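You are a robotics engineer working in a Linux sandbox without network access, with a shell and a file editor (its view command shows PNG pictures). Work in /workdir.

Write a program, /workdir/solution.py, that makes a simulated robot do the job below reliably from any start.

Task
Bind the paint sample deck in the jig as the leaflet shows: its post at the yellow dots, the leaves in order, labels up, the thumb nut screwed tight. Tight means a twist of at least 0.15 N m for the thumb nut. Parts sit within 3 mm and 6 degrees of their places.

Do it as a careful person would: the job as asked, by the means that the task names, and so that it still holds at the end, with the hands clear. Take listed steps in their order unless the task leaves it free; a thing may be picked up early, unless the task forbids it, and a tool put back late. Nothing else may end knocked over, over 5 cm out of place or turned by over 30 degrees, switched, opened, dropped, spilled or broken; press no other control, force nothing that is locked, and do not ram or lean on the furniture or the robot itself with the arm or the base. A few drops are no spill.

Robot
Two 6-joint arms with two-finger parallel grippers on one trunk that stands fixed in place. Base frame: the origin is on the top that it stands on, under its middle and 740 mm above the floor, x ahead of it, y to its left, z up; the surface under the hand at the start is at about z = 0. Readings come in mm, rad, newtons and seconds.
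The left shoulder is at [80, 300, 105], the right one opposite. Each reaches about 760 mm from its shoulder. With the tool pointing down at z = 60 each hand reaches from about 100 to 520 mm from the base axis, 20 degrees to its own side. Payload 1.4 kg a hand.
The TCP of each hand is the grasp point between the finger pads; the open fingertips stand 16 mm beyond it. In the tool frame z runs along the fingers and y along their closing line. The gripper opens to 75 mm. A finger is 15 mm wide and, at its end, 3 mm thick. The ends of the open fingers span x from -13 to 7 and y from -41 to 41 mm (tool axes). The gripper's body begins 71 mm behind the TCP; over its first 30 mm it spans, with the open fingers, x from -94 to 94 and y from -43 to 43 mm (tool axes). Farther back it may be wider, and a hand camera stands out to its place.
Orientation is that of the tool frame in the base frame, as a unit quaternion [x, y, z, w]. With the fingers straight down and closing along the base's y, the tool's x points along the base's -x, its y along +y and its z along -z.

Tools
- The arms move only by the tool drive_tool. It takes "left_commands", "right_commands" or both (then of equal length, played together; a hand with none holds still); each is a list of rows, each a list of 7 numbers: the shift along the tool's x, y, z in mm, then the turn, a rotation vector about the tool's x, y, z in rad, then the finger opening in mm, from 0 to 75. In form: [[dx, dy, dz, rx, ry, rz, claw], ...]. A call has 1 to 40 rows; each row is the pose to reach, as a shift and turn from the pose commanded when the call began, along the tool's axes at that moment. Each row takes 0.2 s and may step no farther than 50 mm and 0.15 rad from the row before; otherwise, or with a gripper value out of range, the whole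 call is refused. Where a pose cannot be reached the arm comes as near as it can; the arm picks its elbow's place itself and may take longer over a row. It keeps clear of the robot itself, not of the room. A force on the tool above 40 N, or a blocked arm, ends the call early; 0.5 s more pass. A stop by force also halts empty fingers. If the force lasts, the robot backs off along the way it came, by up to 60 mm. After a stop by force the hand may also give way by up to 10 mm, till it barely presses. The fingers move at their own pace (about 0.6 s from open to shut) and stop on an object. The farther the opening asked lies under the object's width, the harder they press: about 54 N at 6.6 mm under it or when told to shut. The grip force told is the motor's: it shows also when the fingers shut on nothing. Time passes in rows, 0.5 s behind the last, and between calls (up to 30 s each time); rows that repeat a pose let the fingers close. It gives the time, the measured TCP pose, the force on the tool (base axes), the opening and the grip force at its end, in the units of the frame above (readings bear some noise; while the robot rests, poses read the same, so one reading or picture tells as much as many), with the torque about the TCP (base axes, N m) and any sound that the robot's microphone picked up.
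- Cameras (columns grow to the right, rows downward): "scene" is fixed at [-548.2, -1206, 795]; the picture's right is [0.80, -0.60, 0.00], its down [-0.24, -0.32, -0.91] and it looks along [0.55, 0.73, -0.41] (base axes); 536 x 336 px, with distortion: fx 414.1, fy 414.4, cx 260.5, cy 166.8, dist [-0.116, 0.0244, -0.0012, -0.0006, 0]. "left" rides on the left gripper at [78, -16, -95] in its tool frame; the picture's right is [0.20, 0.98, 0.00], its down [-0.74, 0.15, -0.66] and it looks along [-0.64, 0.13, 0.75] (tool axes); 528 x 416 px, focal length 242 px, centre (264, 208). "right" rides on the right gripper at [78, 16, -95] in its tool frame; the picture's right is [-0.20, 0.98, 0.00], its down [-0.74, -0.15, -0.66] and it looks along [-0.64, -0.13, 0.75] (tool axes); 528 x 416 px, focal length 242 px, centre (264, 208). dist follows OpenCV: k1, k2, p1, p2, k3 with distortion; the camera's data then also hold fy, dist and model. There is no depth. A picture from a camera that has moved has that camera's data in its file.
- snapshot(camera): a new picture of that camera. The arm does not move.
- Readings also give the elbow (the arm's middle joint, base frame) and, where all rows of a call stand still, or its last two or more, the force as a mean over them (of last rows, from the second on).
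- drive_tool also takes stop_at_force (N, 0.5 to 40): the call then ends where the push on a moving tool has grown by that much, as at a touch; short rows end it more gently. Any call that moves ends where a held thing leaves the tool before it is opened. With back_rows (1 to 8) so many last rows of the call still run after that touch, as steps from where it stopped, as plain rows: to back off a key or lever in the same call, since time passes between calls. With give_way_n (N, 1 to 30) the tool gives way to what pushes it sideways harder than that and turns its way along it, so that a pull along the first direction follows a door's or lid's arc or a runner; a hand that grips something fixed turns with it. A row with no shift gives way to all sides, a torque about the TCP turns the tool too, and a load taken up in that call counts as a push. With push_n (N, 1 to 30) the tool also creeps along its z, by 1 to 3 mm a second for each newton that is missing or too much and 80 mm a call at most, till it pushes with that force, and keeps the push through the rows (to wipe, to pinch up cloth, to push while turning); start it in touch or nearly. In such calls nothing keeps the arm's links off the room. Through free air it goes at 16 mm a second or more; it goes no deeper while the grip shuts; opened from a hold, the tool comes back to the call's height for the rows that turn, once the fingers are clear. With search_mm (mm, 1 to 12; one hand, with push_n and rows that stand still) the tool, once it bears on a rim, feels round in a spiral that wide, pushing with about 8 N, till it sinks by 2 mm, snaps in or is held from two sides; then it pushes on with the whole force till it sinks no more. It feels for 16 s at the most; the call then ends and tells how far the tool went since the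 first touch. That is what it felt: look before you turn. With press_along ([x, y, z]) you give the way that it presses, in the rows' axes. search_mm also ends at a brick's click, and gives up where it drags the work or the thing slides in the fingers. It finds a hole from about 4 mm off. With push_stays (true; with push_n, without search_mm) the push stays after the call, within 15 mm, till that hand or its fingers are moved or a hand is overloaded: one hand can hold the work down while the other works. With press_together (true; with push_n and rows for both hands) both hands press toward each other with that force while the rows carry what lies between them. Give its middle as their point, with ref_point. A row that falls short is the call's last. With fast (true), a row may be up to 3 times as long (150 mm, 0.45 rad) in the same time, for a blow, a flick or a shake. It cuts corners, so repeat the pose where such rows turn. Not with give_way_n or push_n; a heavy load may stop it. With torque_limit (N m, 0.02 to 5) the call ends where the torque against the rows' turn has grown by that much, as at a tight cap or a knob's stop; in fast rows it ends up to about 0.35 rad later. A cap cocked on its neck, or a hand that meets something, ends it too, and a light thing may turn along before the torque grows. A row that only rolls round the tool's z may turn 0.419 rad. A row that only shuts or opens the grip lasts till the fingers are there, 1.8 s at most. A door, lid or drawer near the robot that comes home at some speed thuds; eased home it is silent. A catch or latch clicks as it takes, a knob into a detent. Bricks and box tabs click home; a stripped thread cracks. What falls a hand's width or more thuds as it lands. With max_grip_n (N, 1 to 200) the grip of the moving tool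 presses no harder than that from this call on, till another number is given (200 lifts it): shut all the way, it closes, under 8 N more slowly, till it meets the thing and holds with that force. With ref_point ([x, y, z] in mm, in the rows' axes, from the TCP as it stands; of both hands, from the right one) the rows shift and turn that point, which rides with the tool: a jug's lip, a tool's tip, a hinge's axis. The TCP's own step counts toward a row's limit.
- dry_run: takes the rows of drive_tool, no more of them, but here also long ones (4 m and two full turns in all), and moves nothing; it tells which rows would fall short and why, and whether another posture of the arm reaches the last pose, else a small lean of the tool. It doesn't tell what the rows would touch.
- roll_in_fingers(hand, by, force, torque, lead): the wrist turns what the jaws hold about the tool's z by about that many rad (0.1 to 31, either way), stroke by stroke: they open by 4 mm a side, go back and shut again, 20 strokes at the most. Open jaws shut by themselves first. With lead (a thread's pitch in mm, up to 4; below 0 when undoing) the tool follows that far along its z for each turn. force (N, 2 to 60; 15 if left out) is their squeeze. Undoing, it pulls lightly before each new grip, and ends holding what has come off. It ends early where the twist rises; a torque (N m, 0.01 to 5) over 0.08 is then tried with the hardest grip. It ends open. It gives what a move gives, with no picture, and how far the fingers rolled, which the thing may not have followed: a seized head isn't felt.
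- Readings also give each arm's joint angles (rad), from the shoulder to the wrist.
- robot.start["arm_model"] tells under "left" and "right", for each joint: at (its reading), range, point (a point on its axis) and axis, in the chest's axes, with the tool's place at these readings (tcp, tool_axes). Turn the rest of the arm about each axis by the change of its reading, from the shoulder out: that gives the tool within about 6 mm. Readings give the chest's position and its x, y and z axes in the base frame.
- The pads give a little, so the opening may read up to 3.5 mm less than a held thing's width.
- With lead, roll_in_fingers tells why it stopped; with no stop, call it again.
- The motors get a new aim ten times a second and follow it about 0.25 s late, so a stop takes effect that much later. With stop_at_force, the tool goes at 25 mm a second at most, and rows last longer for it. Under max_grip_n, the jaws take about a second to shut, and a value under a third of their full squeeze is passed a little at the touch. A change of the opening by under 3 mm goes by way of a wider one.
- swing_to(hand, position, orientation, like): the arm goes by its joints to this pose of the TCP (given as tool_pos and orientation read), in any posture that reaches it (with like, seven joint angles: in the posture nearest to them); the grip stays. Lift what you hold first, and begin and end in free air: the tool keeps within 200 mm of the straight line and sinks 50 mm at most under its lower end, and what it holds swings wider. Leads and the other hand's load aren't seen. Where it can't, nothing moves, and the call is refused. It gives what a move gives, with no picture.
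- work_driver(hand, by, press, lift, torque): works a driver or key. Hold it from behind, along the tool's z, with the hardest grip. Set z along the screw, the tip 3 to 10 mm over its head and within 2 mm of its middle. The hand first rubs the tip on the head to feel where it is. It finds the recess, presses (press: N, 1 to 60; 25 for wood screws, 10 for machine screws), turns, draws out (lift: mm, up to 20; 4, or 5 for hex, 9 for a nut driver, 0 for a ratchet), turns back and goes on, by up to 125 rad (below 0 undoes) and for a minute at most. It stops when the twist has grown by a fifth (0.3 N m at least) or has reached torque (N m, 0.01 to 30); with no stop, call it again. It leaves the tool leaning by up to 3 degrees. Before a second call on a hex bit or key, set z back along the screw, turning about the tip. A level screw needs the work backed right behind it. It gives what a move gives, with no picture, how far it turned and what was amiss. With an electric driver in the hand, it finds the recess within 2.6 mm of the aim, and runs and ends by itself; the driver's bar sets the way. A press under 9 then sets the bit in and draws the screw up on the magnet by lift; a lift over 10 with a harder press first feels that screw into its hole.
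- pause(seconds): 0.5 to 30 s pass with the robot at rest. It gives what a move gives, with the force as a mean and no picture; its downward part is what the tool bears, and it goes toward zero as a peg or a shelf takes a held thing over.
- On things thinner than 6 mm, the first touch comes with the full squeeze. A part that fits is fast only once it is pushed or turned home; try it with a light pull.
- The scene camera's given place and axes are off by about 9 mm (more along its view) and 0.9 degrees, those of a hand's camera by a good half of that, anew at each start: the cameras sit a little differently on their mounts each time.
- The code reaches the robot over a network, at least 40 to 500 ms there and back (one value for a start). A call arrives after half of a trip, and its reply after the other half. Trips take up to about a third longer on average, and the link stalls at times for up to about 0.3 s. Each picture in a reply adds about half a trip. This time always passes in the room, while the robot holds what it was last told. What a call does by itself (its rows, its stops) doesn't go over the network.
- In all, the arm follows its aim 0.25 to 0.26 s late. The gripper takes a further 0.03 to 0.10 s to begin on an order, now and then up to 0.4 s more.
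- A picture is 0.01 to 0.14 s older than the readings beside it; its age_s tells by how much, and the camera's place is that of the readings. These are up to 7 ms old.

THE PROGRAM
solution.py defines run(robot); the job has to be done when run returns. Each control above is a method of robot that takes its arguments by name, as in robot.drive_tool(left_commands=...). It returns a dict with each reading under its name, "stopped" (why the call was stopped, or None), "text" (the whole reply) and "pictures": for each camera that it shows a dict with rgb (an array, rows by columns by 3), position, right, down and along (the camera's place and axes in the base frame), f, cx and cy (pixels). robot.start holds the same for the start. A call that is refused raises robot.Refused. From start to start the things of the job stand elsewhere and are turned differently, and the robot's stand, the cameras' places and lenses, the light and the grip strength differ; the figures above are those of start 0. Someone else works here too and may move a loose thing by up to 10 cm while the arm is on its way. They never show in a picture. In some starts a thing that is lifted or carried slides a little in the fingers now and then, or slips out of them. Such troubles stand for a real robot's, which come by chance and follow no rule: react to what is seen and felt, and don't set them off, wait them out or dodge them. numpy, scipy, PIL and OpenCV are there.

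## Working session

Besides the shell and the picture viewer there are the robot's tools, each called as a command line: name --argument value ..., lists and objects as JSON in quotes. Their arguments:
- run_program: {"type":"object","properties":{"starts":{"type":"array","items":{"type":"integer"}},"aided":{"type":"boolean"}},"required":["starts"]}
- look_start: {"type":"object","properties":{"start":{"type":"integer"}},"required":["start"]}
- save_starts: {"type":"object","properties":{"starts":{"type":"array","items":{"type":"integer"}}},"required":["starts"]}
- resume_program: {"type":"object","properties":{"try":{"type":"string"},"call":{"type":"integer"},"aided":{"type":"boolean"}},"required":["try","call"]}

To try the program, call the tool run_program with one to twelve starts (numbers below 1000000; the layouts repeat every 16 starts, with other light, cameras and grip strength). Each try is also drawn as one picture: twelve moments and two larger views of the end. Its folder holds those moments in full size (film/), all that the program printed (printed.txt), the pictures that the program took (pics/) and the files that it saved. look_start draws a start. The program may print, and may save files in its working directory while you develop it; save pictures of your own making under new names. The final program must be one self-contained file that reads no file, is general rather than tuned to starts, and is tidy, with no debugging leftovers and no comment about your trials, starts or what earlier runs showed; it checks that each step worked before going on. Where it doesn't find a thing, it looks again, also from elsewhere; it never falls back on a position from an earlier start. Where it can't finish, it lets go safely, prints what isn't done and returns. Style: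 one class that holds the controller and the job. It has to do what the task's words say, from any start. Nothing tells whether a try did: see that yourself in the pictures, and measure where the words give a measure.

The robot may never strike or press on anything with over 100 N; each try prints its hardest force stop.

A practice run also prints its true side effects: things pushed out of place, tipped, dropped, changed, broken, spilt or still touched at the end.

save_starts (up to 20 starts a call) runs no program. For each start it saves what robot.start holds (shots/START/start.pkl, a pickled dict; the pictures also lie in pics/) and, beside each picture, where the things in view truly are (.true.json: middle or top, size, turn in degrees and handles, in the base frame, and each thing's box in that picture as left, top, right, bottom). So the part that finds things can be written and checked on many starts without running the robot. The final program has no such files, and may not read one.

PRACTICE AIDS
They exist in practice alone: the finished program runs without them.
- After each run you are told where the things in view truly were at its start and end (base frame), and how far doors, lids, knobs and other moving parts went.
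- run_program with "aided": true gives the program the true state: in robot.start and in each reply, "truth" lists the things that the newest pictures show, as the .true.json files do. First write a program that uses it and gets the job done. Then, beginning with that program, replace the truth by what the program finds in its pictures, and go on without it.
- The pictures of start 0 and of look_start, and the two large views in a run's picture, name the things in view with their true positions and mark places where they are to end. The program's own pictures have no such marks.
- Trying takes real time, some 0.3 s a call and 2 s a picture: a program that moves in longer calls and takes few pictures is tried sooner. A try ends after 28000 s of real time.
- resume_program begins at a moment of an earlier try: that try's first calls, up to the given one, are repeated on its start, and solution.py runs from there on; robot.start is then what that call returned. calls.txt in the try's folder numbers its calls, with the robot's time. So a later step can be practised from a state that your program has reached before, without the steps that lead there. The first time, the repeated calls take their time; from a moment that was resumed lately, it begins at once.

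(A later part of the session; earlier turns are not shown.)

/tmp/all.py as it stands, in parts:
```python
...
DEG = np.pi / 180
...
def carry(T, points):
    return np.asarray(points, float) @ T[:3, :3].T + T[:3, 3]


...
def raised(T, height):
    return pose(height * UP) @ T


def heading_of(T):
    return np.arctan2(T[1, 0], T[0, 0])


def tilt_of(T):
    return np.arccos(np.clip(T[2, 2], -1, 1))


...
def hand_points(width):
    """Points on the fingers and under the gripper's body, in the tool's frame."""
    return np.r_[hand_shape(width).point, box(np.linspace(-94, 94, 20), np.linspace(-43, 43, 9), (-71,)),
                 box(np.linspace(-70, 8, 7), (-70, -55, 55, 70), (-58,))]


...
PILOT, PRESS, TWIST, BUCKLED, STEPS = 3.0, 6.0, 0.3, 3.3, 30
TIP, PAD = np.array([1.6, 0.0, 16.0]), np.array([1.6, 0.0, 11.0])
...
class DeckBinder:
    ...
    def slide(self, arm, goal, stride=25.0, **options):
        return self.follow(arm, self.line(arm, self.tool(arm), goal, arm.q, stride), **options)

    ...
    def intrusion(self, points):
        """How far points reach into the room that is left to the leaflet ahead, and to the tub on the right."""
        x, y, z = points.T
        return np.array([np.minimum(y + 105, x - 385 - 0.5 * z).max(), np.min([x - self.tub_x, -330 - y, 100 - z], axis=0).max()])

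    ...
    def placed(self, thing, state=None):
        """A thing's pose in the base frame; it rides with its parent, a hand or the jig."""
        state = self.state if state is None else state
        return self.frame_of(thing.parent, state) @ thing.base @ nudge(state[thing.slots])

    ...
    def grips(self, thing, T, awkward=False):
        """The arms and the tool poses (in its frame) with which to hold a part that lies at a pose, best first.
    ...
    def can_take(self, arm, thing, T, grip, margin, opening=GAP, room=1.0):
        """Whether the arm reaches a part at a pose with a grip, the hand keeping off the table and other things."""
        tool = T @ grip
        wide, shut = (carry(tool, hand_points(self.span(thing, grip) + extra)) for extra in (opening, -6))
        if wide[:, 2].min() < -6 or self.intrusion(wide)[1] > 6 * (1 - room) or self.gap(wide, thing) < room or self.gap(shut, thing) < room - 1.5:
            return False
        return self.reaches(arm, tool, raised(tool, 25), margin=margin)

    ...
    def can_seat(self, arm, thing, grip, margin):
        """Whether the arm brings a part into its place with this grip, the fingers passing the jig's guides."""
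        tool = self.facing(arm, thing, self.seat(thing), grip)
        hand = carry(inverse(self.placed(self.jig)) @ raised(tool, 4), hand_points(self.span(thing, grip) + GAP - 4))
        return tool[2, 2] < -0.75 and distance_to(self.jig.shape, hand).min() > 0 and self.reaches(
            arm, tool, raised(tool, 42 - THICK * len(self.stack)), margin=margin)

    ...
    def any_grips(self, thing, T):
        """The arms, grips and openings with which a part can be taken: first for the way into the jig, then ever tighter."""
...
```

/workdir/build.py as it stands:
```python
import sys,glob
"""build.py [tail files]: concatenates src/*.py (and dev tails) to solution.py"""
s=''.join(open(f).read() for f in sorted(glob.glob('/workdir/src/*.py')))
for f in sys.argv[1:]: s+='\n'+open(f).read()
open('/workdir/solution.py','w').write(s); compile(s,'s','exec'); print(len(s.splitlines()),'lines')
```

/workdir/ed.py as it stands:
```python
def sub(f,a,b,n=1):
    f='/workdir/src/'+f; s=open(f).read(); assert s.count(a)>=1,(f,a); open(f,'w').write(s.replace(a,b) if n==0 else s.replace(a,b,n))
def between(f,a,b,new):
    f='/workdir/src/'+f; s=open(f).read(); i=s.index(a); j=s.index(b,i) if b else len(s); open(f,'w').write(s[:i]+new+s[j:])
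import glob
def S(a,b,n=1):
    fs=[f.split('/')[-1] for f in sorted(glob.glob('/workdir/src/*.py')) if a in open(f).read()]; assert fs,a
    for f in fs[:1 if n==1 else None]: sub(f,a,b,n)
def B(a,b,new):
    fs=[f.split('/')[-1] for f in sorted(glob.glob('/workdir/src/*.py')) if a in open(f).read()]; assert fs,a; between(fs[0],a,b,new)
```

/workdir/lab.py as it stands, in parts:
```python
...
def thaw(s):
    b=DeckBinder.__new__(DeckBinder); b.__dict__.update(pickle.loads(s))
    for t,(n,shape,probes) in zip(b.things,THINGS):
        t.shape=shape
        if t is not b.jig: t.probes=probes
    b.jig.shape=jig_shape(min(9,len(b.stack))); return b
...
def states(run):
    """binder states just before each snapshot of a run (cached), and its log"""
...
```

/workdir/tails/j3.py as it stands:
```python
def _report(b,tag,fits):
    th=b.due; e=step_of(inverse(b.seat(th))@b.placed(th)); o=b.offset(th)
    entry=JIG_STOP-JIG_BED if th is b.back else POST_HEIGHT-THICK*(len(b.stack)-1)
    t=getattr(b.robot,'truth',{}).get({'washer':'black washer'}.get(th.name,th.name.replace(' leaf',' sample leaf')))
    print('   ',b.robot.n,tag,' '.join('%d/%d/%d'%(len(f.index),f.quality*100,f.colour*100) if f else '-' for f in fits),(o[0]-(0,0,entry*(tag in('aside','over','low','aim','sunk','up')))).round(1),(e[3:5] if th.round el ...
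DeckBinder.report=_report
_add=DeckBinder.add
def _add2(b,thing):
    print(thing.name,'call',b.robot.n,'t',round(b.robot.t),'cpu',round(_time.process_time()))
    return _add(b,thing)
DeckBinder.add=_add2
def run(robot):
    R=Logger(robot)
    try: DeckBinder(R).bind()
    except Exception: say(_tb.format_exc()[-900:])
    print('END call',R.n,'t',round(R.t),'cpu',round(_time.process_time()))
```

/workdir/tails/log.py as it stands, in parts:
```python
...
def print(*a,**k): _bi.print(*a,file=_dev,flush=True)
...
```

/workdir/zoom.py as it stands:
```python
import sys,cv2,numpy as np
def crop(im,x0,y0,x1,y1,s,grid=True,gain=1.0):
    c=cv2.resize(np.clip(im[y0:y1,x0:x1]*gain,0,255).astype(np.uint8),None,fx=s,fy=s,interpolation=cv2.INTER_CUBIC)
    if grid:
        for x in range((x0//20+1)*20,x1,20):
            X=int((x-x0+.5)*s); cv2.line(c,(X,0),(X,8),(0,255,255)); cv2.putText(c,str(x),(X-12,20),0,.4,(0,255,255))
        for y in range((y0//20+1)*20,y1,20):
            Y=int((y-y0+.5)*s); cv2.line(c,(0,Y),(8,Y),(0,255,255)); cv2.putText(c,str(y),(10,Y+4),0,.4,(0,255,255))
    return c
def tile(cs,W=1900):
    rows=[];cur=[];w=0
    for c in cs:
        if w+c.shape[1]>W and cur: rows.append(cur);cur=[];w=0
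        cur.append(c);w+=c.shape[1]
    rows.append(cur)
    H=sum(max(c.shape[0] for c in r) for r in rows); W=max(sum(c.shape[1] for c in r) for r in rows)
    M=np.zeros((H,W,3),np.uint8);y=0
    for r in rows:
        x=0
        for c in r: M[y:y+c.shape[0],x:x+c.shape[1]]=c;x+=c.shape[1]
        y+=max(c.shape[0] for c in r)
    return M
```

View /workdir/v/a.png

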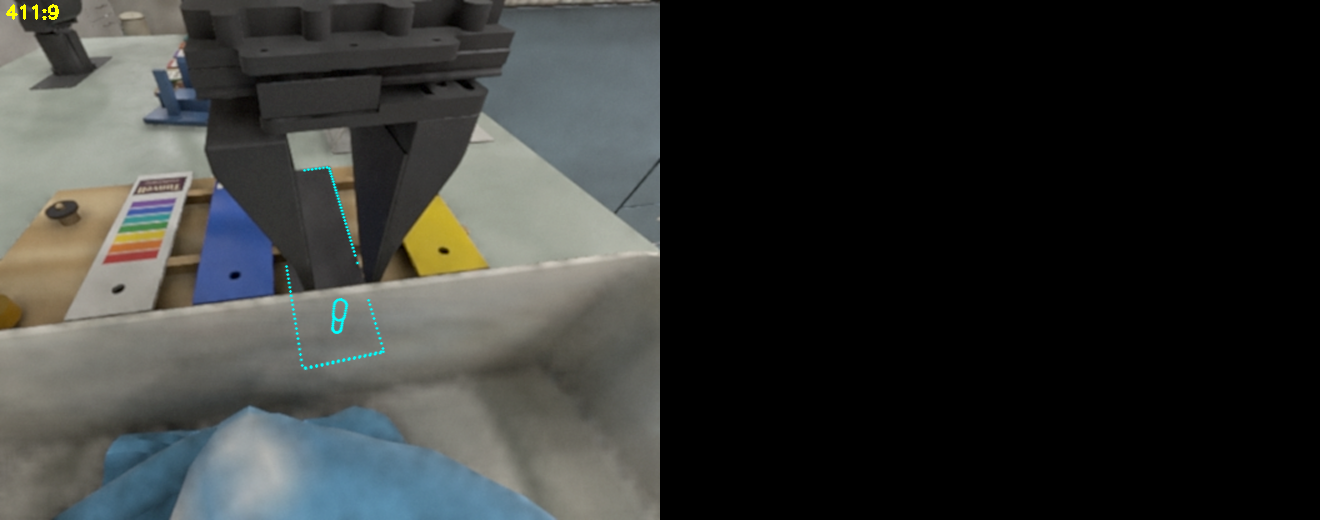

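```bash
cd /workdir && cat ov.py lab.py && head -12 runs/051_start411/calls.txt | cut -c1-160
```

```text
from lab import *
# ov.py run:call ... : believed poses before the picture (cyan) of due part, jig, post; true pose (magenta) of the due part
ims=[]; s=1.25
for a in sys.argv[1:]:
    if ':' in a: run,a=a.split(':')
    c=int(a); b,arm,v,tr=at(run,c); tc=inverse(b.camera(arm))
    im=overlay(v,[(t.shape,tc@b.placed(t)) for t in (b.due,b.jig,b.post) if t.base is not None and (t.parent is not b.jig or b.jig.base is not None)],s)
    cv2.putText(im,f'{run[-3:]}:{c}',(5,18),0,.6,(0,255,255),2); ims.append(im)
n=3 if len(ims)>4 else 2
while len(ims)%n: ims.append(0*ims[0])
cv2.imwrite('v/a.png',np.vstack([np.hstack(ims[i:i+n]) for i in range(0,len(ims),n)]))
import pickle,glob,json,sys,time
open('/tmp/all.py','w').write(''.join(open(_f).read() for _f in sorted(glob.glob(__import__('os').environ.get('SRC','/workdir/src')+'/*.py')))); exec(compile(open('/tmp/all.py').read(),'/tmp/all.py','exec'))
from zoom import crop,tile
np.set_printoptions(precision=2,suppress=True,linewidth=200)
class Lazy(dict):
    def __getitem__(s,k):
        v=dict.__getitem__(s,k); return cv2.imdecode(np.frombuffer(v,np.uint8),1) if k=='rgb' else v
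def load(run,pics=True):
    f=open(glob.glob(f'/workdir/runs/{run}*/log.pkl')[0],'rb'); L=[]
    while True:
        try: n,k,r=pickle.load(f)
        except Exception: return L
        if pics and r.get('pictures'): r['pictures']={c:Lazy(p) for c,p in r['pictures'].items()}
        L.append((n,k,r))
def binder(L): return DeckBinder(SimpleNamespace(start=L[0][2]))
def show(rgb,s=1,gamma=.8): return cv2.resize((255*(np.asarray(rgb)[::-1,::-1,::-1]/255)**gamma).astype(np.uint8),None,fx=s,fy=s,interpolation=cv2.INTER_CUBIC)
def overlay(v,items,s=2,gamma=.8,box=None):
    im=cv2.resize((255*(v.rgb[...,::-1]/255)**gamma).astype(np.uint8),None,fx=s,fy=s,interpolation=cv2.INTER_CUBIC)
    for it in items:
        sh,T=it[:2]
        if len(it)>2 and it[2] is not None: i,good=it[2].index,it[2].good
        else: i=visible_edges(v,sh,T); good=np.ones(len(i))*2
        for u,g in zip(project(v,carry(T,sh.point[i])),good): cv2.circle(im,tuple(((u+.5)*s*16-8).astype(int)),12,[(0,0,255),(0,255,0),(255,255,0)][int(g)],-1,cv2.LINE_AA,4)
    im=im[::-1,::-1]
    if box is not None: im=im[max(0,int(box[1]*s)):int(box[3]*s),max(0,int(box[0]*s)):int(box[2]*s)]
    return im.copy()
def first(f):
    r=pickle.load(open(f+'/log.pkl','rb'))[2]
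    for p in r['pictures'].values(): p['rgb']=cv2.imdecode(np.frombuffer(p['rgb'],np.uint8),1)
    return r
NAMES={'binding jig':'jig','black washer':'washer'}
def truth_of(L):
    T={}
    for n,k,r in L:
        tr=r.get('truth') or []
        for t in (tr['things'] if isinstance(tr,dict) else tr): T[NAMES.get(t['name'],t['name'].replace(' sample',''))]=t
    return T
def true_pose(t,name):
    x,y,z=t['centre']; h=(t['yaw']+90)*DEG
    if name=='jig': return flat(x,y,0,h)
    return flat(x,y,{'back cover':z-16.5,'thumb nut':z+6.5}.get(name,z+1),h)
class Replay:
    class Refused(Exception): pass
    class End(BaseException): pass
    def __init__(s,L,stop=10**9): s.L=L; s.start=L[0][2]; s.n=0; s.stop=stop; s.last={}; s.truth={}; s.t=0
    def __getattr__(s,name):
        def call(**k):
            if s.n+1>=len(s.L) or s.n>=s.stop: raise s.End()
            s.n+=1; n,kw,r=s.L[s.n]
            if n!=name: print('DIVERGED at',s.n,n,name); raise s.End()
            s.t=r.get('time_s',s.t); tr=r.get('truth') or []; s.truth.update({t['name']:t for t in (tr['things'] if isinstance(tr,dict) else tr)}); s.last={**s.last,**r}; return r
        return call
def replay(run,stop=10**9,quiet=True,src=None):
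    """re-runs the try's own program on its log up to call stop; gives the binder and the log"""
    import io,contextlib,os
    L=load(run); code=open(src or glob.glob(f'/workdir/runs/{run}*/solution.py')[0]).read(); g={'__name__':'sol'}; exec(compile(code.replace("open('dev.txt','w')","__import__('sys').stdout" if not quiet else "open('/dev/null','w')"),'sol','exec'),g); R=Replay(L,stop); g['Logger']=lambda r:r; box=[]
    init=g['DeckBinder'].__init__
    def grab(s,r): box.append(s); init(s,r)
    g['DeckBinder'].__init__=grab
    if 'restore' in g:
        rs=g['restore']
        def grab2(*a): box.append(rs(*a)); return box[-1]
        g['restore']=grab2
    with contextlib.redirect_stdout(io.StringIO() if quiet else sys.stdout):
        try: g['run'](R)
        except (Replay.End,SystemExit): pass
    return box[0],L

def freeze(b):
    d=dict(b.__dict__); d.pop('robot'); d.pop('readings',None); keep=[(a,a.view) for a in b.arms]; sh=[(t,t.shape,t.probes) for t in b.things]
    for a in b.arms: a.view=None
    for t in b.things: t.shape=None
    s=pickle.dumps(d)
    for a,v in keep: a.view=v
    for t,x,p in sh: t.shape=x
    return s
def thaw(s):
    b=DeckBinder.__new__(DeckBinder); b.__dict__.update(pickle.loads(s))
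    for t,(n,shape,probes) in zip(b.things,THINGS):
        t.shape=shape
        if t is not b.jig: t.probes=probes
    b.jig.shape=jig_shape(min(9,len(b.stack))); return b
_cache={}
def states(run):
    """binder states just before each snapshot of a run (cached), and its log"""
    import os,io,contextlib
    if run in _cache: return _cache[run]
    L=load(run); f='/tmp/st_%s.pkl'%run
    if not os.path.exists(f):
        S={}; box=[]
        class Rec(Replay):
            def __getattr__(s,name):
                c=Replay.__getattr__(s,name)
                def call(**k):
                    if name=='snapshot': S[s.n+1]=freeze(box[0]); __import__('gc').collect()
                    return c(**k)
                return call
        code=open(glob.glob(f'/workdir/runs/{run}*/solution.py')[0]).read(); g={'__name__':'sol'}; exec(compile(code.replace("open('dev.txt','w')","open('/dev/null','w')"),'sol','exec'),g); R=Rec(L,int(os.environ.get('STOP',10**9))); g['Logger']=lambda r:r
        init=g['DeckBinder'].__init__
        def grab(s,r): box.append(s); init(s,r)
        g['DeckBinder'].__init__=grab
        if 'restore' in g:
            rs=g['restore']
            def grab2(*a): box.append(rs(*a)); return box[-1]
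            g['restore']=grab2
        try: g['run'](R)
        except (Replay.End,SystemExit): pass
        pickle.dump(S,open(f,'wb'))
    _cache[run]=pickle.load(open(f,'rb')),L
    return _cache[run]
def at(run,c):
    """binder before picture c, the arm, the view and the truth so far"""
    S,L=states(run); b=thaw(S[c]); arm=b.arms[L[c][1]['camera']=='right']; return b,arm,b.picture(arm,L[c][2]),truth_of(L[:c+1])
def surveys():
    """(run, call, binder, view, truth) for all cached survey pictures"""
    for run,L,tr in pickle.load(open('/tmp/survey.pkl','rb')):
        for n,k,r in L:
            if r.get('pictures'): r['pictures']={c:Lazy(p) for c,p in r['pictures'].items()}
        b=binder(L)
        for a in b.arms: b.picture(a,L[0][2])
        for c,(n,k,r) in enumerate(L):
            if 'left_tool_pos' in r: b.take_readings(r)
            if n=='snapshot':
                st=b.state.copy(),b.spread.copy(); yield run,c,b,b.picture(b.arms[k['camera']=='right'],r),tr
                b.state,b.spread=st
                for t in b.things: t.base=None
1 1.9 s drive_tool
2 2.0 s snapshot
3 6.2 s drive_tool
4 6.3 s snapshot
5 10.1 s dry_run
6 13.5 s drive_tool
7 13.6 s snapshot
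8 15.5 s drive_tool
9 15.5 s snapshot
10 19.8 s drive_tool
11 19.9 s snapshot
12 22.7 s dry_run
```

```bash
cd /workdir && cat > e54.py <<'EOF'
from ed import *
S("        idle, tight = [], False\n","        idle, tight = [], 0\n")
S("            if tight:\n                self.slide(arm, raised(self.tool(arm), 45), 8)","            if tight == 2:\n                self.slide(arm, raised(self.tool(arm), 45), 8)")
S("            tight = twist >= 0.8 * TWIST\n","            tight = tight + 1 if twist >= 0.8 * TWIST else 0\n")
S("until it lies on the washer and withstands the twist.","until it lies on the washer and withstands the twist twice in a row.")
S("self.robot.pause(seconds=3)","self.robot.pause(seconds=2)")
S("height < entry - 0.6 * depth and","height < entry - min(0.6 * depth, 4.0) and")
S("170 if awkward and thing is self.nut else 35\n","170 if awkward and thing is self.nut else 35 + 10 * awkward\n")
S("""                options.append((cost + awkward""","""                cost += max(0, self.intrusion(carry(tool, np.linspace(arm.mount[:3, 3], TIP, 12)))[1]) / 4  # the tub may block the view
                options.append((cost + awkward""")
EOF
python3 e54.py && cat > t51.py <<'EOF'
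from lab import *
S,L=states('051_start411'); b=thaw(S[7]); th=b.back; T=b.placed(th)
import itertools
for arm,grip,op in itertools.islice(b.any_grips(th,T),8):
    tool=T@grip; print(arm.name,round(heading_of(tool)/DEG%360-180),round(180-tilt_of(grip)/DEG),carry(grip,TIP).round(),op,b.intrusion(carry(tool,np.linspace(arm.mount[:3,3],TIP,12))))
EOF
STOP=12 timeout 200 python3 t51.py
```

```text
right 91 10 [-57.   0.  -5.] 19.0 [-95.42 -17.25]
right 91 10 [-71.   0.  -5.] 19.0 [-81.69 -30.98]
right 91 0 [-56.   0.  -5.] 19.0 [-96.25 -31.19]
right 91 5 [-56.   0.  -5.] 19.0 [-95.83 -23.83]
right 91 0 [-70.   0.  -5.] 19.0 [-82.53 -44.92]
right 91 15 [-71.   0.  -5.] 19.0 [-81.29 -25.24]
right 91 15 [-57.   0.  -5.] 19.0 [-95.02 -11.51]
right 91 15 [-39.  -0.  -5.] 19.0 [-113.24  -41.76]
```

```bash
cd /workdir && cat > t51.py <<'EOF'
from lab import *
S,L=states('051_start411'); b=thaw(S[7]); th=b.back; T=b.placed(th)
print(th.tries, heading_of(T)/DEG, b.placed(b.jig)[:3,3], heading_of(b.placed(b.jig))/DEG, b.tub_x)
for arm,grip in b.grips(th,T)[:400]:
    tool=T@grip; s=[b.can_seat(arm,th,grip,m*DEG) for m in (5,3,2)]; t=[b.can_take(arm,th,T,grip,m*DEG) for m in (5,3,2)]
    if any(s) and any(t): print(arm.name,round(heading_of(tool)/DEG%360-180),round(180-tilt_of(grip)/DEG),carry(grip,TIP).round(),s,t,b.intrusion(carry(tool,np.linspace(arm.mount[:3,3],TIP,12))))
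print(len(b.grips(th,T)))
for arm,grip in b.grips(th,T)[:40]:
    tool=T@grip; s=[b.can_seat(arm,th,grip,m*DEG) for m in (5,3,2)]; t=[b.can_take(arm,th,T,grip,m*DEG) for m in (5,3,2)]
    print(arm.name,round(heading_of(tool)/DEG%360-180),round(180-tilt_of(grip)/DEG),carry(grip,TIP).round(),s,t,b.intrusion(carry(tool,hand_points(25))))
EOF
STOP=12 timeout 200 python3 t51.py; sed -n 1,3p runs/051_start411/dev.txt
```

```text
1 -89.04772098989451 [353.04  40.03  -0.12] -16.835841396341362 222.0
156
right -89 10 [19.  0. -5.] [False, True, True] [False, False, False] [-78.65  15.46]
right -89 15 [19.  0. -5.] [True, True, True] [False, False, False] [-71.66   9.34]
right -89 20 [20.  0. -5.] [True, True, True] [False, False, False] [-65.41   3.78]
right -89 25 [20.  0. -5.] [True, True, True] [False, False, False] [-59.96  -1.18]
right -89 10 [58.  0. 20.] [False, False, False] [False, False, False] [-121.79   30.3 ]
right -167 10 [57. -1. 20.] [False, False, False] [False, False, False] [-155.27   24.67]
right -89 5 [18.  0. -5.] [False, False, False] [False, False, False] [-86.32  22.1 ]
right -89 15 [58.  0. 20.] [False, False, False] [False, False, False] [-114.81   27.24]
right -168 5 [57. -0. 20.] [False, False, False] [False, False, False] [-156.63   24.57]
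right -148 10 [57. -1. 20.] [False, False, False] [False, False, False] [-136.45   28.15]
right -89 30 [20.  0. -4.] [True, True, True] [False, False, False] [-55.33  -8.37]
right -166 15 [57. -1. 20.] [False, False, False] [False, False, False] [-153.84   23.99]
right -89 20 [59.  0. 20.] [False, True, True] [False, False, False] [-108.56   23.89]
right -11 10 [57.  1. 20.] [False, False, False] [False, False, False] [-155.46   25.03]
right -89 5 [57.  0. 20.] [False, False, False] [False, False, False] [-129.47   34.16]
right 10 5 [57.  0. 20.] [False, False, False] [False, False, False] [-148.13   27.38]
right -109 10 [58. -0. 20.] [False, False, False] [False, False, False] [-114.35   33.07]
right -128 10 [58. -1. 20.] [False, False, False] [False, False, False] [-118.96   32.16]
right -147 15 [58. -1. 20.] [False, False, False] [False, False, False] [-131.96   25.99]
right -89 25 [59.  0. 20.] [True, True, True] [False, False, False] [-103.1    20.26]
right -30 10 [57.  1. 20.] [False, False, False] [False, False, False] [-138.65   27.41]
right 9 10 [57.  1. 20.] [False, False, False] [False, False, False] [-150.46   27.92]
right -149 5 [57. -0. 20.] [False, False, False] [False, False, False] [-141.25   30.7 ]
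right -10 5 [57.  0. 20.] [False, False, False] [False, False, False] [-156.63   24.61]
right -69 10 [58.  0. 20.] [False, False, False] [False, False, False] [-114.21   33.09]
right -89 35 [21.  0. -4.] [True, True, True] [False, False, False] [-51.57 -16.23]
right -108 15 [58. -0. 20.] [False, False, False] [False, False, False] [-107.64   29.56]
right -165 20 [57. -2. 20.] [False, False, False] [False, False, False] [-152.35   24.07]
right -128 15 [58. -1. 20.] [False, False, False] [False, False, False] [-113.13   29.48]
right -12 15 [57.  1. 20.] [False, True, True] [False, False, False] [-154.21   24.37]
right 11 0 [57.  0. 20.] [False, False, False] [False, False, False] [-145.79   26.61]
right -50 10 [58.  1. 20.] [False, False, False] [False, False, False] [-120.06   31.84]
right -89 30 [60.  0. 21.] [True, True, True] [False, False, False] [-98.48  17.2 ]
right -109 5 [57. -0. 20.] [False, False, False] [False, False, False] [-121.7    35.78]
right -70 15 [58.  0. 20.] [False, False, False] [False, False, False] [-107.56   29.59]
right -129 5 [57. -0. 20.] [False, False, False] [False, False, False] [-125.32   34.32]
right -169 0 [57. -0. 20.] [False, False, False] [False, False, False] [-157.91   25.21]
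right -31 15 [58.  1. 20.] [False, True, True] [False, False, False] [-134.31   25.83]
right -89 0 [18.  0. -5.] [False, False, False] [False, False, False] [-94.63  29.19]
right -146 20 [58. -1. 20.] [False, False, False] [False, False, False] [-127.81   23.95]
back cover call 0 t 0 cpu 0
  plan right 91 10 [ 436.13 -257.14   21.03] 11 [58. -0. 20.] 19.0
Trouble: the back cover isn't where it was.
```

```bash
cd /workdir && python3 build.py tails/log.py tails/j3.py && cp -r src old/src_052
```

```text
1607 lines
```

run_program --starts '[418,420,421,422,426,427,428,429,430]'

```text
start 418: the program ran to its end; ended at 796 s after 473 calls; force stops 0; side effects: none; picture: runs/052_start418/film.png
truly, at the start (base frame, mm): binding jig middle [330.0, 50.0, 31.0], turned -90.0 degrees; back cover middle [152.0, -250.0, 20.0], turned -8.0 degrees; purple sample leaf middle [331.0, 312.0, 20.0], turned -94.0 degrees; blue sample leaf middle [385.0, -213.0, 20.0], turned -180.0 degrees; teal sample leaf middle [341.0, 448.0, 20.0], turned -94.0 degrees; green sample leaf middle [321.0, 176.0, 20.0], turned -94.0 degrees; yellow sample leaf middle [521.0, -213.0, 20.0], turned -180.0 degrees; orange sample leaf middle [336.0, 380.0, 20.0], turned -94.0 degrees; red sample leaf middle [326.0, 244.0, 20.0], turned -94.0 degrees; front cover middle [317.0, -213.0, 20.0], turned -180.0 degrees; leaf board middle [331.0, 312.0, 9.0], turned -94.0 degrees; cover board middle [385.0, -213.0, 12.0], turned -180.0 degrees; blue printed t-shirt middle [415.0, -437.0, 37.0], its own corners (two of the hem, then the upper outer ends) [[335.0, -445.0, 6.0], [408.0, -429.0, 5.0], [461.0, -537.0, 5.0], [359.0, -367.0, 5.0]], the middle of its top edge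 [507.0, -461.0, 6.0], 20% lying open; shirt tub middle [420.0, -450.0, 45.0], turned -90.0 degrees; sample deck leaflet middle [566.0, 160.0, 133.0], turned -94.0 degrees; folded blue t-shirt middle [201.0, -447.0, -151.0], turned -89.0 degrees
truly, at the end (base frame, mm): binding jig middle [330.0, 50.0, 31.0], turned -90.0 degrees; back cover middle [329.0, 50.0, 45.0], turned -91.0 degrees; purple sample leaf middle [330.0, 50.0, 31.0], turned -91.0 degrees; blue sample leaf middle [329.0, 49.0, 34.0], turned -91.0 degrees; teal sample leaf middle [330.0, 50.0, 37.0], turned -90.0 degrees; green sample leaf middle [330.0, 50.0, 40.0], turned -90.0 degrees; yellow sample leaf middle [329.0, 50.0, 43.0], turned -90.0 degrees; orange sample leaf middle [330.0, 50.0, 46.0], turned -90.0 degrees; red sample leaf middle [329.0, 50.0, 49.0], turned -90.0 degrees; front cover middle [329.0, 50.0, 52.0], turned -90.0 degrees; black washer middle [386.0, 50.0, 55.0], turned 170.0 degrees; thumb nut middle [386.0, 49.0, 63.0], turned -83.0 degrees; leaf board middle [331.0, 312.0, 9.0], turned -94.0 degrees; cover board middle [385.0, -213.0, 12.0], turned -180.0 degrees; blue printed t-shirt middle [415.0, -437.0, 37.0], its own corners (two of the hem, then the upper outer ends) [[335.0, -445.0, 6.0], [408.0, -429.0, 5.0], [461.0, -537.0, 5.0], [359.0, -367.0, 5.0]], the middle of its top edge [507.0, -461.0, 6.0], 20% lying open; shirt tub middle [420.0, -450.0, 45.0], turned -90.0 degrees

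start 420: the program ran to its end; ended at 889 s after 680 calls; force stops 0; side effects: none; picture: runs/052_start420/film.png
truly, at the start (base frame, mm): binding jig middle [330.0, 50.0, 31.0], turned -90.0 degrees; back cover middle [190.0, -327.0, 20.0], turned 179.0 degrees; purple sample leaf middle [336.0, 309.0, 20.0], turned -101.0 degrees; blue sample leaf middle [385.0, -213.0, 20.0], turned 180.0 degrees; teal sample leaf middle [362.0, 442.0, 20.0], turned -101.0 degrees; green sample leaf middle [310.0, 175.0, 20.0], turned -101.0 degrees; yellow sample leaf middle [521.0, -213.0, 20.0], turned 180.0 degrees; orange sample leaf middle [349.0, 375.0, 20.0], turned -101.0 degrees; red sample leaf middle [323.0, 242.0, 20.0], turned -101.0 degrees; front cover middle [317.0, -213.0, 20.0], turned 180.0 degrees; leaf board middle [336.0, 309.0, 9.0], turned -101.0 degrees; cover board middle [385.0, -213.0, 12.0], turned 180.0 degrees; blue printed t-shirt middle [415.0, -437.0, 37.0], its own corners (two of the hem, then the upper outer ends) [[335.0, -445.0, 6.0], [408.0, -429.0, 5.0], [461.0, -537.0, 5.0], [359.0, -367.0, 5.0]], the middle of its top edge [507.0, -461.0, 6.0], 20% lying open; shirt tub middle [420.0, -450.0, 45.0], turned -90.0 degrees; sample deck leaflet middle [570.0, 120.0, 133.0], turned -90.0 degrees
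truly, at the end (base frame, mm): binding jig middle [330.0, 50.0, 31.0], turned -90.0 degrees; back cover middle [330.0, 50.0, 45.0], turned -91.0 degrees; purple sample leaf middle [330.0, 50.0, 31.0], turned -90.0 degrees; blue sample leaf middle [330.0, 50.0, 34.0], turned -91.0 degrees; teal sample leaf middle [330.0, 50.0, 37.0], turned -91.0 degrees; green sample leaf middle [330.0, 50.0, 40.0], turned -91.0 degrees; yellow sample leaf middle [330.0, 50.0, 43.0], turned -91.0 degrees; orange sample leaf middle [330.0, 50.0, 46.0], turned -90.0 degrees; red sample leaf middle [330.0, 50.0, 49.0], turned -91.0 degrees; front cover middle [330.0, 50.0, 52.0], turned -90.0 degrees; black washer middle [386.0, 49.0, 55.0], turned -170.0 degrees; thumb nut middle [387.0, 49.0, 63.0], turned -179.0 degrees; leaf board middle [336.0, 309.0, 9.0], turned -101.0 degrees; cover board middle [385.0, -213.0, 12.0], turned -180.0 degrees; blue printed t-shirt middle [415.0, -437.0, 37.0], its own corners (two of the hem, then the upper outer ends) [[335.0, -445.0, 6.0], [408.0, -429.0, 5.0], [461.0, -537.0, 5.0], [359.0, -367.0, 5.0]], the middle of its top edge [507.0, -461.0, 6.0], 20% lying open; shirt tub middle [420.0, -450.0, 45.0], turned -90.0 degrees

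start 421: the program ran to its end; ended at 648 s after 463 calls; force stops 0; side effects: none; picture: runs/052_start421/film.png
truly, at the start (base frame, mm): binding jig middle [280.0, 50.0, 31.0], turned -90.0 degrees; back cover middle [403.0, -213.0, 38.0], turned 180.0 degrees; purple sample leaf middle [253.0, 301.0, 20.0], turned -89.0 degrees; blue sample leaf middle [335.0, -213.0, 20.0], turned 180.0 degrees; teal sample leaf middle [251.0, 437.0, 20.0], turned -89.0 degrees; green sample leaf middle [254.0, 165.0, 20.0], turned -89.0 degrees; yellow sample leaf middle [471.0, -213.0, 20.0], turned 180.0 degrees; orange sample leaf middle [252.0, 369.0, 20.0], turned -89.0 degrees; red sample leaf middle [254.0, 233.0, 20.0], turned -89.0 degrees; front cover middle [267.0, -213.0, 20.0], turned 180.0 degrees; thumb nut middle [189.0, -270.0, 15.0], turned 3.0 degrees; cover board middle [335.0, -213.0, 12.0], turned 180.0 degrees; blue printed t-shirt middle [365.0, -437.0, 37.0], its own corners (two of the hem, then the upper outer ends) [[285.0, -445.0, 6.0], [358.0, -429.0, 5.0], [411.0, -537.0, 5.0], [309.0, -367.0, 5.0]], the middle of its top edge [457.0, -461.0, 6.0], 20% lying open; leaf board middle [253.0, 301.0, 9.0], turned -89.0 degrees; shirt tub middle [370.0, -450.0, 45.0], turned -90.0 degrees; sample deck leaflet middle [524.0, 123.0, 133.0], turned -86.0 degrees
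truly, at the end (base frame, mm): binding jig middle [280.0, 50.0, 31.0], turned -90.0 degrees; back cover middle [281.0, 50.0, 45.0], turned -91.0 degrees; purple sample leaf middle [281.0, 50.0, 31.0], turned -91.0 degrees; blue sample leaf middle [280.0, 49.0, 34.0], turned -90.0 degrees; teal sample leaf middle [280.0, 49.0, 37.0], turned -90.0 degrees; green sample leaf middle [281.0, 49.0, 40.0], turned -90.0 degrees; yellow sample leaf middle [280.0, 49.0, 43.0], turned -90.0 degrees; orange sample leaf middle [281.0, 49.0, 46.0], turned -90.0 degrees; red sample leaf middle [281.0, 49.0, 49.0], turned -91.0 degrees; front cover middle [280.0, 49.0, 52.0], turned -91.0 degrees; black washer middle [337.0, 50.0, 55.0], turned -156.0 degrees; thumb nut middle [338.0, 49.0, 63.0], turned 148.0 degrees; leaf board middle [253.0, 301.0, 9.0], turned -89.0 degrees; cover board middle [335.0, -213.0, 12.0], turned -180.0 degrees; blue printed t-shirt middle [365.0, -437.0, 37.0], its own corners (two of the hem, then the upper outer ends) [[285.0, -445.0, 6.0], [358.0, -429.0, 5.0], [411.0, -537.0, 5.0], [309.0, -367.0, 5.0]], the middle of its top edge [457.0, -461.0, 6.0], 20% lying open; shirt tub middle [370.0, -450.0, 45.0], turned -90.0 degrees

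start 422: the program ran to its end; ended at 785 s after 485 calls; force stops 0; side effects: none; picture: runs/052_start422/film.png
truly, at the start (base frame, mm): binding jig middle [330.0, 50.0, 31.0], turned -90.0 degrees; back cover middle [453.0, -196.0, 38.0], turned -177.0 degrees; purple sample leaf middle [310.0, 300.0, 20.0], turned -97.0 degrees; blue sample leaf middle [385.0, -200.0, 20.0], turned -177.0 degrees; teal sample leaf middle [326.0, 435.0, 20.0], turned -97.0 degrees; green sample leaf middle [294.0, 165.0, 20.0], turned -97.0 degrees; yellow sample leaf middle [521.0, -193.0, 20.0], turned -177.0 degrees; orange sample leaf middle [318.0, 367.0, 20.0], turned -97.0 degrees; red sample leaf middle [302.0, 232.0, 20.0], turned -97.0 degrees; front cover middle [317.0, -204.0, 20.0], turned -177.0 degrees; black washer middle [245.0, -173.0, 20.0], turned -177.0 degrees; thumb nut middle [234.0, -284.0, 15.0], turned 93.0 degrees; leaf board middle [310.0, 300.0, 9.0], turned -97.0 degrees; cover board middle [385.0, -200.0, 12.0], turned -177.0 degrees; blue printed t-shirt middle [415.0, -437.0, 37.0], its own corners (two of the hem, then the upper outer ends) [[335.0, -445.0, 6.0], [408.0, -429.0, 5.0], [461.0, -537.0, 5.0], [359.0, -367.0, 5.0]], the middle of its top edge [507.0, -461.0, 6.0], 20% lying open; shirt tub middle [420.0, -450.0, 45.0], turned -90.0 degrees
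truly, at the end (base frame, mm): binding jig middle [330.0, 50.0, 31.0], turned -90.0 degrees; back cover middle [330.0, 50.0, 45.0], turned -91.0 degrees; purple sample leaf middle [330.0, 50.0, 31.0], turned -90.0 degrees; blue sample leaf middle [330.0, 50.0, 34.0], turned -90.0 degrees; teal sample leaf middle [330.0, 50.0, 37.0], turned -90.0 degrees; green sample leaf middle [330.0, 50.0, 40.0], turned -90.0 degrees; yellow sample leaf middle [330.0, 50.0, 43.0], turned -90.0 degrees; orange sample leaf middle [330.0, 50.0, 46.0], turned -90.0 degrees; red sample leaf middle [330.0, 50.0, 49.0], turned -90.0 degrees; front cover middle [330.0, 50.0, 52.0], turned -90.0 degrees; black washer middle [387.0, 50.0, 55.0], turned 161.0 degrees; thumb nut middle [387.0, 49.0, 63.0], turned 178.0 degrees; leaf board middle [310.0, 300.0, 9.0], turned -97.0 degrees; cover board middle [385.0, -200.0, 12.0], turned -177.0 degrees; blue printed t-shirt middle [415.0, -437.0, 37.0], its own corners (two of the hem, then the upper outer ends) [[335.0, -445.0, 6.0], [408.0, -429.0, 5.0], [461.0, -537.0, 5.0], [359.0, -367.0, 5.0]], the middle of its top edge [507.0, -461.0, 6.0], 20% lying open; shirt tub middle [420.0, -450.0, 45.0], turned -90.0 degrees

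start 426: the program ran to its end; ended at 857 s after 550 calls; force stops 0; side effects: none; picture: runs/052_start426/film.png
truly, at the start (base frame, mm): binding jig middle [330.0, 50.0, 31.0], turned -90.0 degrees; back cover middle [453.0, -213.0, 38.0], turned 180.0 degrees; purple sample leaf middle [339.0, 311.0, 20.0], turned -96.0 degrees; blue sample leaf middle [385.0, -213.0, 20.0], turned 180.0 degrees; teal sample leaf middle [353.0, 446.0, 20.0], turned -96.0 degrees; green sample leaf middle [325.0, 175.0, 20.0], turned -96.0 degrees; yellow sample leaf middle [521.0, -213.0, 20.0], turned 180.0 degrees; orange sample leaf middle [346.0, 378.0, 20.0], turned -96.0 degrees; red sample leaf middle [332.0, 243.0, 20.0], turned -96.0 degrees; front cover middle [317.0, -213.0, 20.0], turned 180.0 degrees; thumb nut middle [220.0, -308.0, 8.0], turned -68.0 degrees; leaf board middle [339.0, 311.0, 9.0], turned -96.0 degrees; cover board middle [385.0, -213.0, 12.0], turned 180.0 degrees; blue printed t-shirt middle [415.0, -437.0, 37.0], its own corners (two of the hem, then the upper outer ends) [[335.0, -445.0, 6.0], [408.0, -429.0, 5.0], [461.0, -537.0, 5.0], [359.0, -367.0, 5.0]], the middle of its top edge [507.0, -461.0, 6.0], 20% lying open; shirt tub middle [420.0, -450.0, 45.0], turned -90.0 degrees; sample deck leaflet middle [570.0, 129.0, 133.0], turned -94.0 degrees
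truly, at the end (base frame, mm): binding jig middle [330.0, 50.0, 31.0], turned -90.0 degrees; back cover middle [330.0, 50.0, 45.0], turned -91.0 degrees; purple sample leaf middle [330.0, 50.0, 31.0], turned -90.0 degrees; blue sample leaf middle [329.0, 50.0, 34.0], turned -90.0 degrees; teal sample leaf middle [329.0, 50.0, 37.0], turned -90.0 degrees; green sample leaf middle [329.0, 50.0, 40.0], turned -90.0 degrees; yellow sample leaf middle [329.0, 50.0, 43.0], turned -90.0 degrees; orange sample leaf middle [329.0, 50.0, 46.0], turned -90.0 degrees; red sample leaf middle [329.0, 50.0, 49.0], turned -90.0 degrees; front cover middle [329.0, 50.0, 52.0], turned -90.0 degrees; black washer middle [386.0, 50.0, 55.0], turned 162.0 degrees; thumb nut middle [387.0, 49.0, 63.0], turned 160.0 degrees; leaf board middle [339.0, 311.0, 9.0], turned -96.0 degrees; cover board middle [384.0, -213.0, 12.0], turned 180.0 degrees; blue printed t-shirt middle [415.0, -437.0, 37.0], its own corners (two of the hem, then the upper outer ends) [[335.0, -445.0, 6.0], [408.0, -429.0, 5.0], [461.0, -537.0, 5.0], [359.0, -367.0, 5.0]], the middle of its top edge [507.0, -461.0, 6.0], 20% lying open; shirt tub middle [420.0, -450.0, 45.0], turned -90.0 degrees

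start 427: the program ran to its end; ended at 851 s after 485 calls; force stops 0; side effects: none; picture: runs/052_start427/film.png
truly, at the start (base frame, mm): binding jig middle [353.0, 42.0, 31.0], turned -106.0 degrees; back cover middle [440.0, -256.0, 37.0], turned -177.0 degrees; purple sample leaf middle [317.0, 303.0, 20.0], turned -88.0 degrees; blue sample leaf middle [385.0, -213.0, 20.0], turned -180.0 degrees; teal sample leaf middle [312.0, 439.0, 20.0], turned -88.0 degrees; green sample leaf middle [322.0, 167.0, 20.0], turned -88.0 degrees; yellow sample leaf middle [521.0, -213.0, 20.0], turned -180.0 degrees; orange sample leaf middle [314.0, 371.0, 20.0], turned -88.0 degrees; red sample leaf middle [319.0, 235.0, 20.0], turned -88.0 degrees; front cover middle [317.0, -213.0, 20.0], turned -180.0 degrees; black washer middle [247.0, -178.0, 20.0], turned -180.0 degrees; thumb nut middle [246.0, -275.0, 15.0], turned -142.0 degrees; cover board middle [385.0, -213.0, 12.0], turned 180.0 degrees; leaf board middle [317.0, 303.0, 9.0], turned -88.0 degrees; blue printed t-shirt middle [415.0, -437.0, 37.0], its own corners (two of the hem, then the upper outer ends) [[335.0, -445.0, 6.0], [408.0, -429.0, 5.0], [461.0, -537.0, 5.0], [359.0, -367.0, 5.0]], the middle of its top edge [507.0, -461.0, 6.0], 20% lying open; shirt tub middle [420.0, -450.0, 45.0], turned -90.0 degrees
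truly, at the end (base frame, mm): binding jig middle [353.0, 42.0, 31.0], turned -106.0 degrees; back cover middle [353.0, 42.0, 45.0], turned -106.0 degrees; purple sample leaf middle [353.0, 42.0, 31.0], turned -106.0 degrees; blue sample leaf middle [353.0, 42.0, 34.0], turned -106.0 degrees; teal sample leaf middle [353.0, 42.0, 37.0], turned -106.0 degrees; green sample leaf middle [353.0, 42.0, 40.0], turned -106.0 degrees; yellow sample leaf middle [353.0, 42.0, 43.0], turned -106.0 degrees; orange sample leaf middle [352.0, 42.0, 46.0], turned -106.0 degrees; red sample leaf middle [353.0, 42.0, 49.0], turned -106.0 degrees; front cover middle [352.0, 42.0, 52.0], turned -106.0 degrees; black washer middle [407.0, 26.0, 55.0], turned 151.0 degrees; thumb nut middle [408.0, 26.0, 63.0], turned -46.0 degrees; leaf board middle [317.0, 303.0, 9.0], turned -88.0 degrees; cover board middle [385.0, -213.0, 12.0], turned 180.0 degrees; blue printed t-shirt middle [415.0, -437.0, 37.0], its own corners (two of the hem, then the upper outer ends) [[335.0, -445.0, 6.0], [408.0, -429.0, 5.0], [461.0, -537.0, 5.0], [359.0, -367.0, 5.0]], the middle of its top edge [507.0, -461.0, 6.0], 20% lying open; shirt tub middle [420.0, -450.0, 45.0], turned -90.0 degrees

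start 428: the program ran to its end; ended at 673 s after 438 calls; force stops 0; side effects: none; picture: runs/052_start428/film.png
truly, at the start (base frame, mm): binding jig middle [330.0, 50.0, 31.0], turned -90.0 degrees; back cover middle [453.0, -213.0, 38.0], turned 180.0 degrees; purple sample leaf middle [342.0, 295.0, 20.0], turned -97.0 degrees; blue sample leaf middle [385.0, -213.0, 20.0], turned 180.0 degrees; teal sample leaf middle [359.0, 430.0, 20.0], turned -97.0 degrees; green sample leaf middle [325.0, 160.0, 20.0], turned -97.0 degrees; yellow sample leaf middle [521.0, -213.0, 20.0], turned 180.0 degrees; orange sample leaf middle [351.0, 363.0, 20.0], turned -97.0 degrees; red sample leaf middle [334.0, 228.0, 20.0], turned -97.0 degrees; front cover middle [317.0, -213.0, 20.0], turned 180.0 degrees; thumb nut middle [246.0, -292.0, 15.0], turned -107.0 degrees; leaf board middle [342.0, 295.0, 9.0], turned -97.0 degrees; cover board middle [385.0, -213.0, 12.0], turned 180.0 degrees; blue printed t-shirt middle [415.0, -437.0, 37.0], its own corners (two of the hem, then the upper outer ends) [[335.0, -445.0, 6.0], [408.0, -429.0, 5.0], [461.0, -537.0, 5.0], [359.0, -367.0, 5.0]], the middle of its top edge [507.0, -461.0, 6.0], 20% lying open; shirt tub middle [420.0, -450.0, 45.0], turned -90.0 degrees; sample deck leaflet middle [575.0, 137.0, 133.0], turned -91.0 degrees
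truly, at the end (base frame, mm): binding jig middle [330.0, 50.0, 31.0], turned -90.0 degrees; back cover middle [329.0, 50.0, 45.0], turned -90.0 degrees; purple sample leaf middle [330.0, 50.0, 31.0], turned -91.0 degrees; blue sample leaf middle [329.0, 50.0, 34.0], turned -90.0 degrees; teal sample leaf middle [329.0, 50.0, 37.0], turned -90.0 degrees; green sample leaf middle [329.0, 50.0, 40.0], turned -90.0 degrees; yellow sample leaf middle [329.0, 50.0, 43.0], turned -90.0 degrees; orange sample leaf middle [329.0, 50.0, 46.0], turned -90.0 degrees; red sample leaf middle [329.0, 50.0, 49.0], turned -90.0 degrees; front cover middle [329.0, 50.0, 52.0], turned -90.0 degrees; black washer middle [386.0, 50.0, 55.0], turned 152.0 degrees; thumb nut middle [386.0, 49.0, 63.0], turned 17.0 degrees; leaf board middle [342.0, 295.0, 9.0], turned -97.0 degrees; cover board middle [385.0, -213.0, 12.0], turned 180.0 degrees; blue printed t-shirt middle [415.0, -437.0, 37.0], its own corners (two of the hem, then the upper outer ends) [[335.0, -445.0, 6.0], [408.0, -429.0, 5.0], [461.0, -537.0, 5.0], [359.0, -367.0, 5.0]], the middle of its top edge [507.0, -461.0, 6.0], 20% lying open; shirt tub middle [420.0, -450.0, 45.0], turned -90.0 degrees

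start 429: the program ran to its end; ended at 1020 s after 582 calls; force stops 0; side effects: none; picture: runs/052_start429/film.png
truly, at the start (base frame, mm): binding jig middle [330.0, 50.0, 31.0], turned -90.0 degrees; back cover middle [453.0, -213.0, 38.0], turned 180.0 degrees; purple sample leaf middle [313.0, 295.0, 20.0], turned -91.0 degrees; blue sample leaf middle [385.0, -213.0, 20.0], turned 180.0 degrees; teal sample leaf middle [314.0, 431.0, 20.0], turned -91.0 degrees; green sample leaf middle [311.0, 159.0, 20.0], turned -91.0 degrees; yellow sample leaf middle [521.0, -213.0, 20.0], turned 180.0 degrees; orange sample leaf middle [314.0, 363.0, 20.0], turned -91.0 degrees; red sample leaf middle [312.0, 227.0, 20.0], turned -91.0 degrees; front cover middle [317.0, -213.0, 20.0], turned 180.0 degrees; thumb nut middle [220.0, -265.0, 15.0], turned 68.0 degrees; cover board middle [385.0, -213.0, 12.0], turned 180.0 degrees; leaf board middle [313.0, 295.0, 9.0], turned -91.0 degrees; blue printed t-shirt middle [415.0, -437.0, 37.0], its own corners (two of the hem, then the upper outer ends) [[335.0, -445.0, 6.0], [408.0, -429.0, 5.0], [461.0, -537.0, 5.0], [359.0, -367.0, 5.0]], the middle of its top edge [507.0, -461.0, 6.0], 20% lying open; shirt tub middle [420.0, -450.0, 45.0], turned -90.0 degrees; sample deck leaflet middle [559.0, 137.0, 133.0], turned -86.0 degrees
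truly, at the end (base frame, mm): binding jig middle [330.0, 50.0, 31.0], turned -90.0 degrees; back cover middle [330.0, 50.0, 45.0], turned -90.0 degrees; purple sample leaf middle [330.0, 50.0, 31.0], turned -91.0 degrees; blue sample leaf middle [330.0, 50.0, 34.0], turned -91.0 degrees; teal sample leaf middle [330.0, 49.0, 37.0], turned -91.0 degrees; green sample leaf middle [330.0, 49.0, 40.0], turned -91.0 degrees; yellow sample leaf middle [330.0, 49.0, 43.0], turned -91.0 degrees; orange sample leaf middle [330.0, 49.0, 46.0], turned -91.0 degrees; red sample leaf middle [330.0, 49.0, 49.0], turned -91.0 degrees; front cover middle [330.0, 49.0, 52.0], turned -91.0 degrees; black washer middle [387.0, 49.0, 55.0], turned 154.0 degrees; thumb nut middle [387.0, 49.0, 63.0], turned 147.0 degrees; leaf board middle [313.0, 295.0, 9.0], turned -91.0 degrees; cover board middle [385.0, -213.0, 12.0], turned -180.0 degrees; blue printed t-shirt middle [415.0, -437.0, 37.0], its own corners (two of the hem, then the upper outer ends) [[335.0, -445.0, 6.0], [408.0, -429.0, 5.0], [461.0, -537.0, 5.0], [359.0, -367.0, 5.0]], the middle of its top edge [507.0, -461.0, 6.0], 20% lying open; shirt tub middle [420.0, -450.0, 45.0], turned -90.0 degrees

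start 430: the program ran to its end; ended at 789 s after 454 calls; force stops 0; side effects: none; picture: runs/052_start430/film.png
truly, at the start (base frame, mm): binding jig middle [330.0, 50.0, 31.0], turned -90.0 degrees; back cover middle [208.0, -261.0, 27.0], turned -16.0 degrees; purple sample leaf middle [329.0, 298.0, 20.0], turned -92.0 degrees; blue sample leaf middle [385.0, -213.0, 20.0], turned 180.0 degrees; teal sample leaf middle [333.0, 434.0, 20.0], turned -92.0 degrees; green sample leaf middle [324.0, 162.0, 20.0], turned -92.0 degrees; yellow sample leaf middle [521.0, -213.0, 20.0], turned 180.0 degrees; orange sample leaf middle [331.0, 366.0, 20.0], turned -92.0 degrees; red sample leaf middle [327.0, 230.0, 20.0], turned -92.0 degrees; front cover middle [317.0, -213.0, 20.0], turned 180.0 degrees; thumb nut middle [263.0, -236.0, 15.0], turned 174.0 degrees; leaf board middle [329.0, 298.0, 9.0], turned -92.0 degrees; cover board middle [385.0, -213.0, 12.0], turned 180.0 degrees; blue printed t-shirt middle [415.0, -437.0, 37.0], its own corners (two of the hem, then the upper outer ends) [[335.0, -445.0, 6.0], [408.0, -429.0, 5.0], [461.0, -537.0, 5.0], [359.0, -367.0, 5.0]], the middle of its top edge [507.0, -461.0, 6.0], 20% lying open; shirt tub middle [420.0, -450.0, 45.0], turned -90.0 degrees; sample deck leaflet middle [560.0, 183.0, 133.0], turned -90.0 degrees
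truly, at the end (base frame, mm): binding jig middle [330.0, 50.0, 31.0], turned -90.0 degrees; back cover middle [330.0, 50.0, 45.0], turned -90.0 degrees; purple sample leaf middle [330.0, 50.0, 31.0], turned -91.0 degrees; blue sample leaf middle [329.0, 50.0, 34.0], turned -91.0 degrees; teal sample leaf middle [330.0, 50.0, 37.0], turned -91.0 degrees; green sample leaf middle [329.0, 50.0, 40.0], turned -91.0 degrees; yellow sample leaf middle [330.0, 50.0, 43.0], turned -91.0 degrees; orange sample leaf middle [329.0, 50.0, 46.0], turned -90.0 degrees; red sample leaf middle [329.0, 50.0, 49.0], turned -90.0 degrees; front cover middle [329.0, 50.0, 52.0], turned -90.0 degrees; black washer middle [386.0, 50.0, 55.0], turned 160.0 degrees; thumb nut middle [387.0, 50.0, 63.0], turned 165.0 degrees; leaf board middle [329.0, 298.0, 9.0], turned -92.0 degrees; cover board middle [385.0, -213.0, 12.0], turned -180.0 degrees; blue printed t-shirt middle [415.0, -437.0, 37.0], its own corners (two of the hem, then the upper outer ends) [[335.0, -445.0, 6.0], [408.0, -429.0, 5.0], [461.0, -537.0, 5.0], [359.0, -367.0, 5.0]], the middle of its top edge [507.0, -461.0, 6.0], 20% lying open; shirt tub middle [420.0, -450.0, 45.0], turned -90.0 degrees
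truly, parts that move: yellow gift box front wall turns from 90 (shut) to 0 (open) degrees: -0 at the start, -0 to -0 on the way, -0 at the end; yellow gift box back wall turns from 90 (shut) to 0 (open) degrees: -0 at the start, -0 to -0 on the way, -0 at the end; yellow gift box lid turns from 90 (shut) to 0 (open) degrees: -0 at the start, -0 to -0 on the way, -0 at the end; yellow gift box left back ear turns from 90 (shut) to 0 (open) degrees: 0 at the start, 0 to 0 on the way, 0 at the end
```

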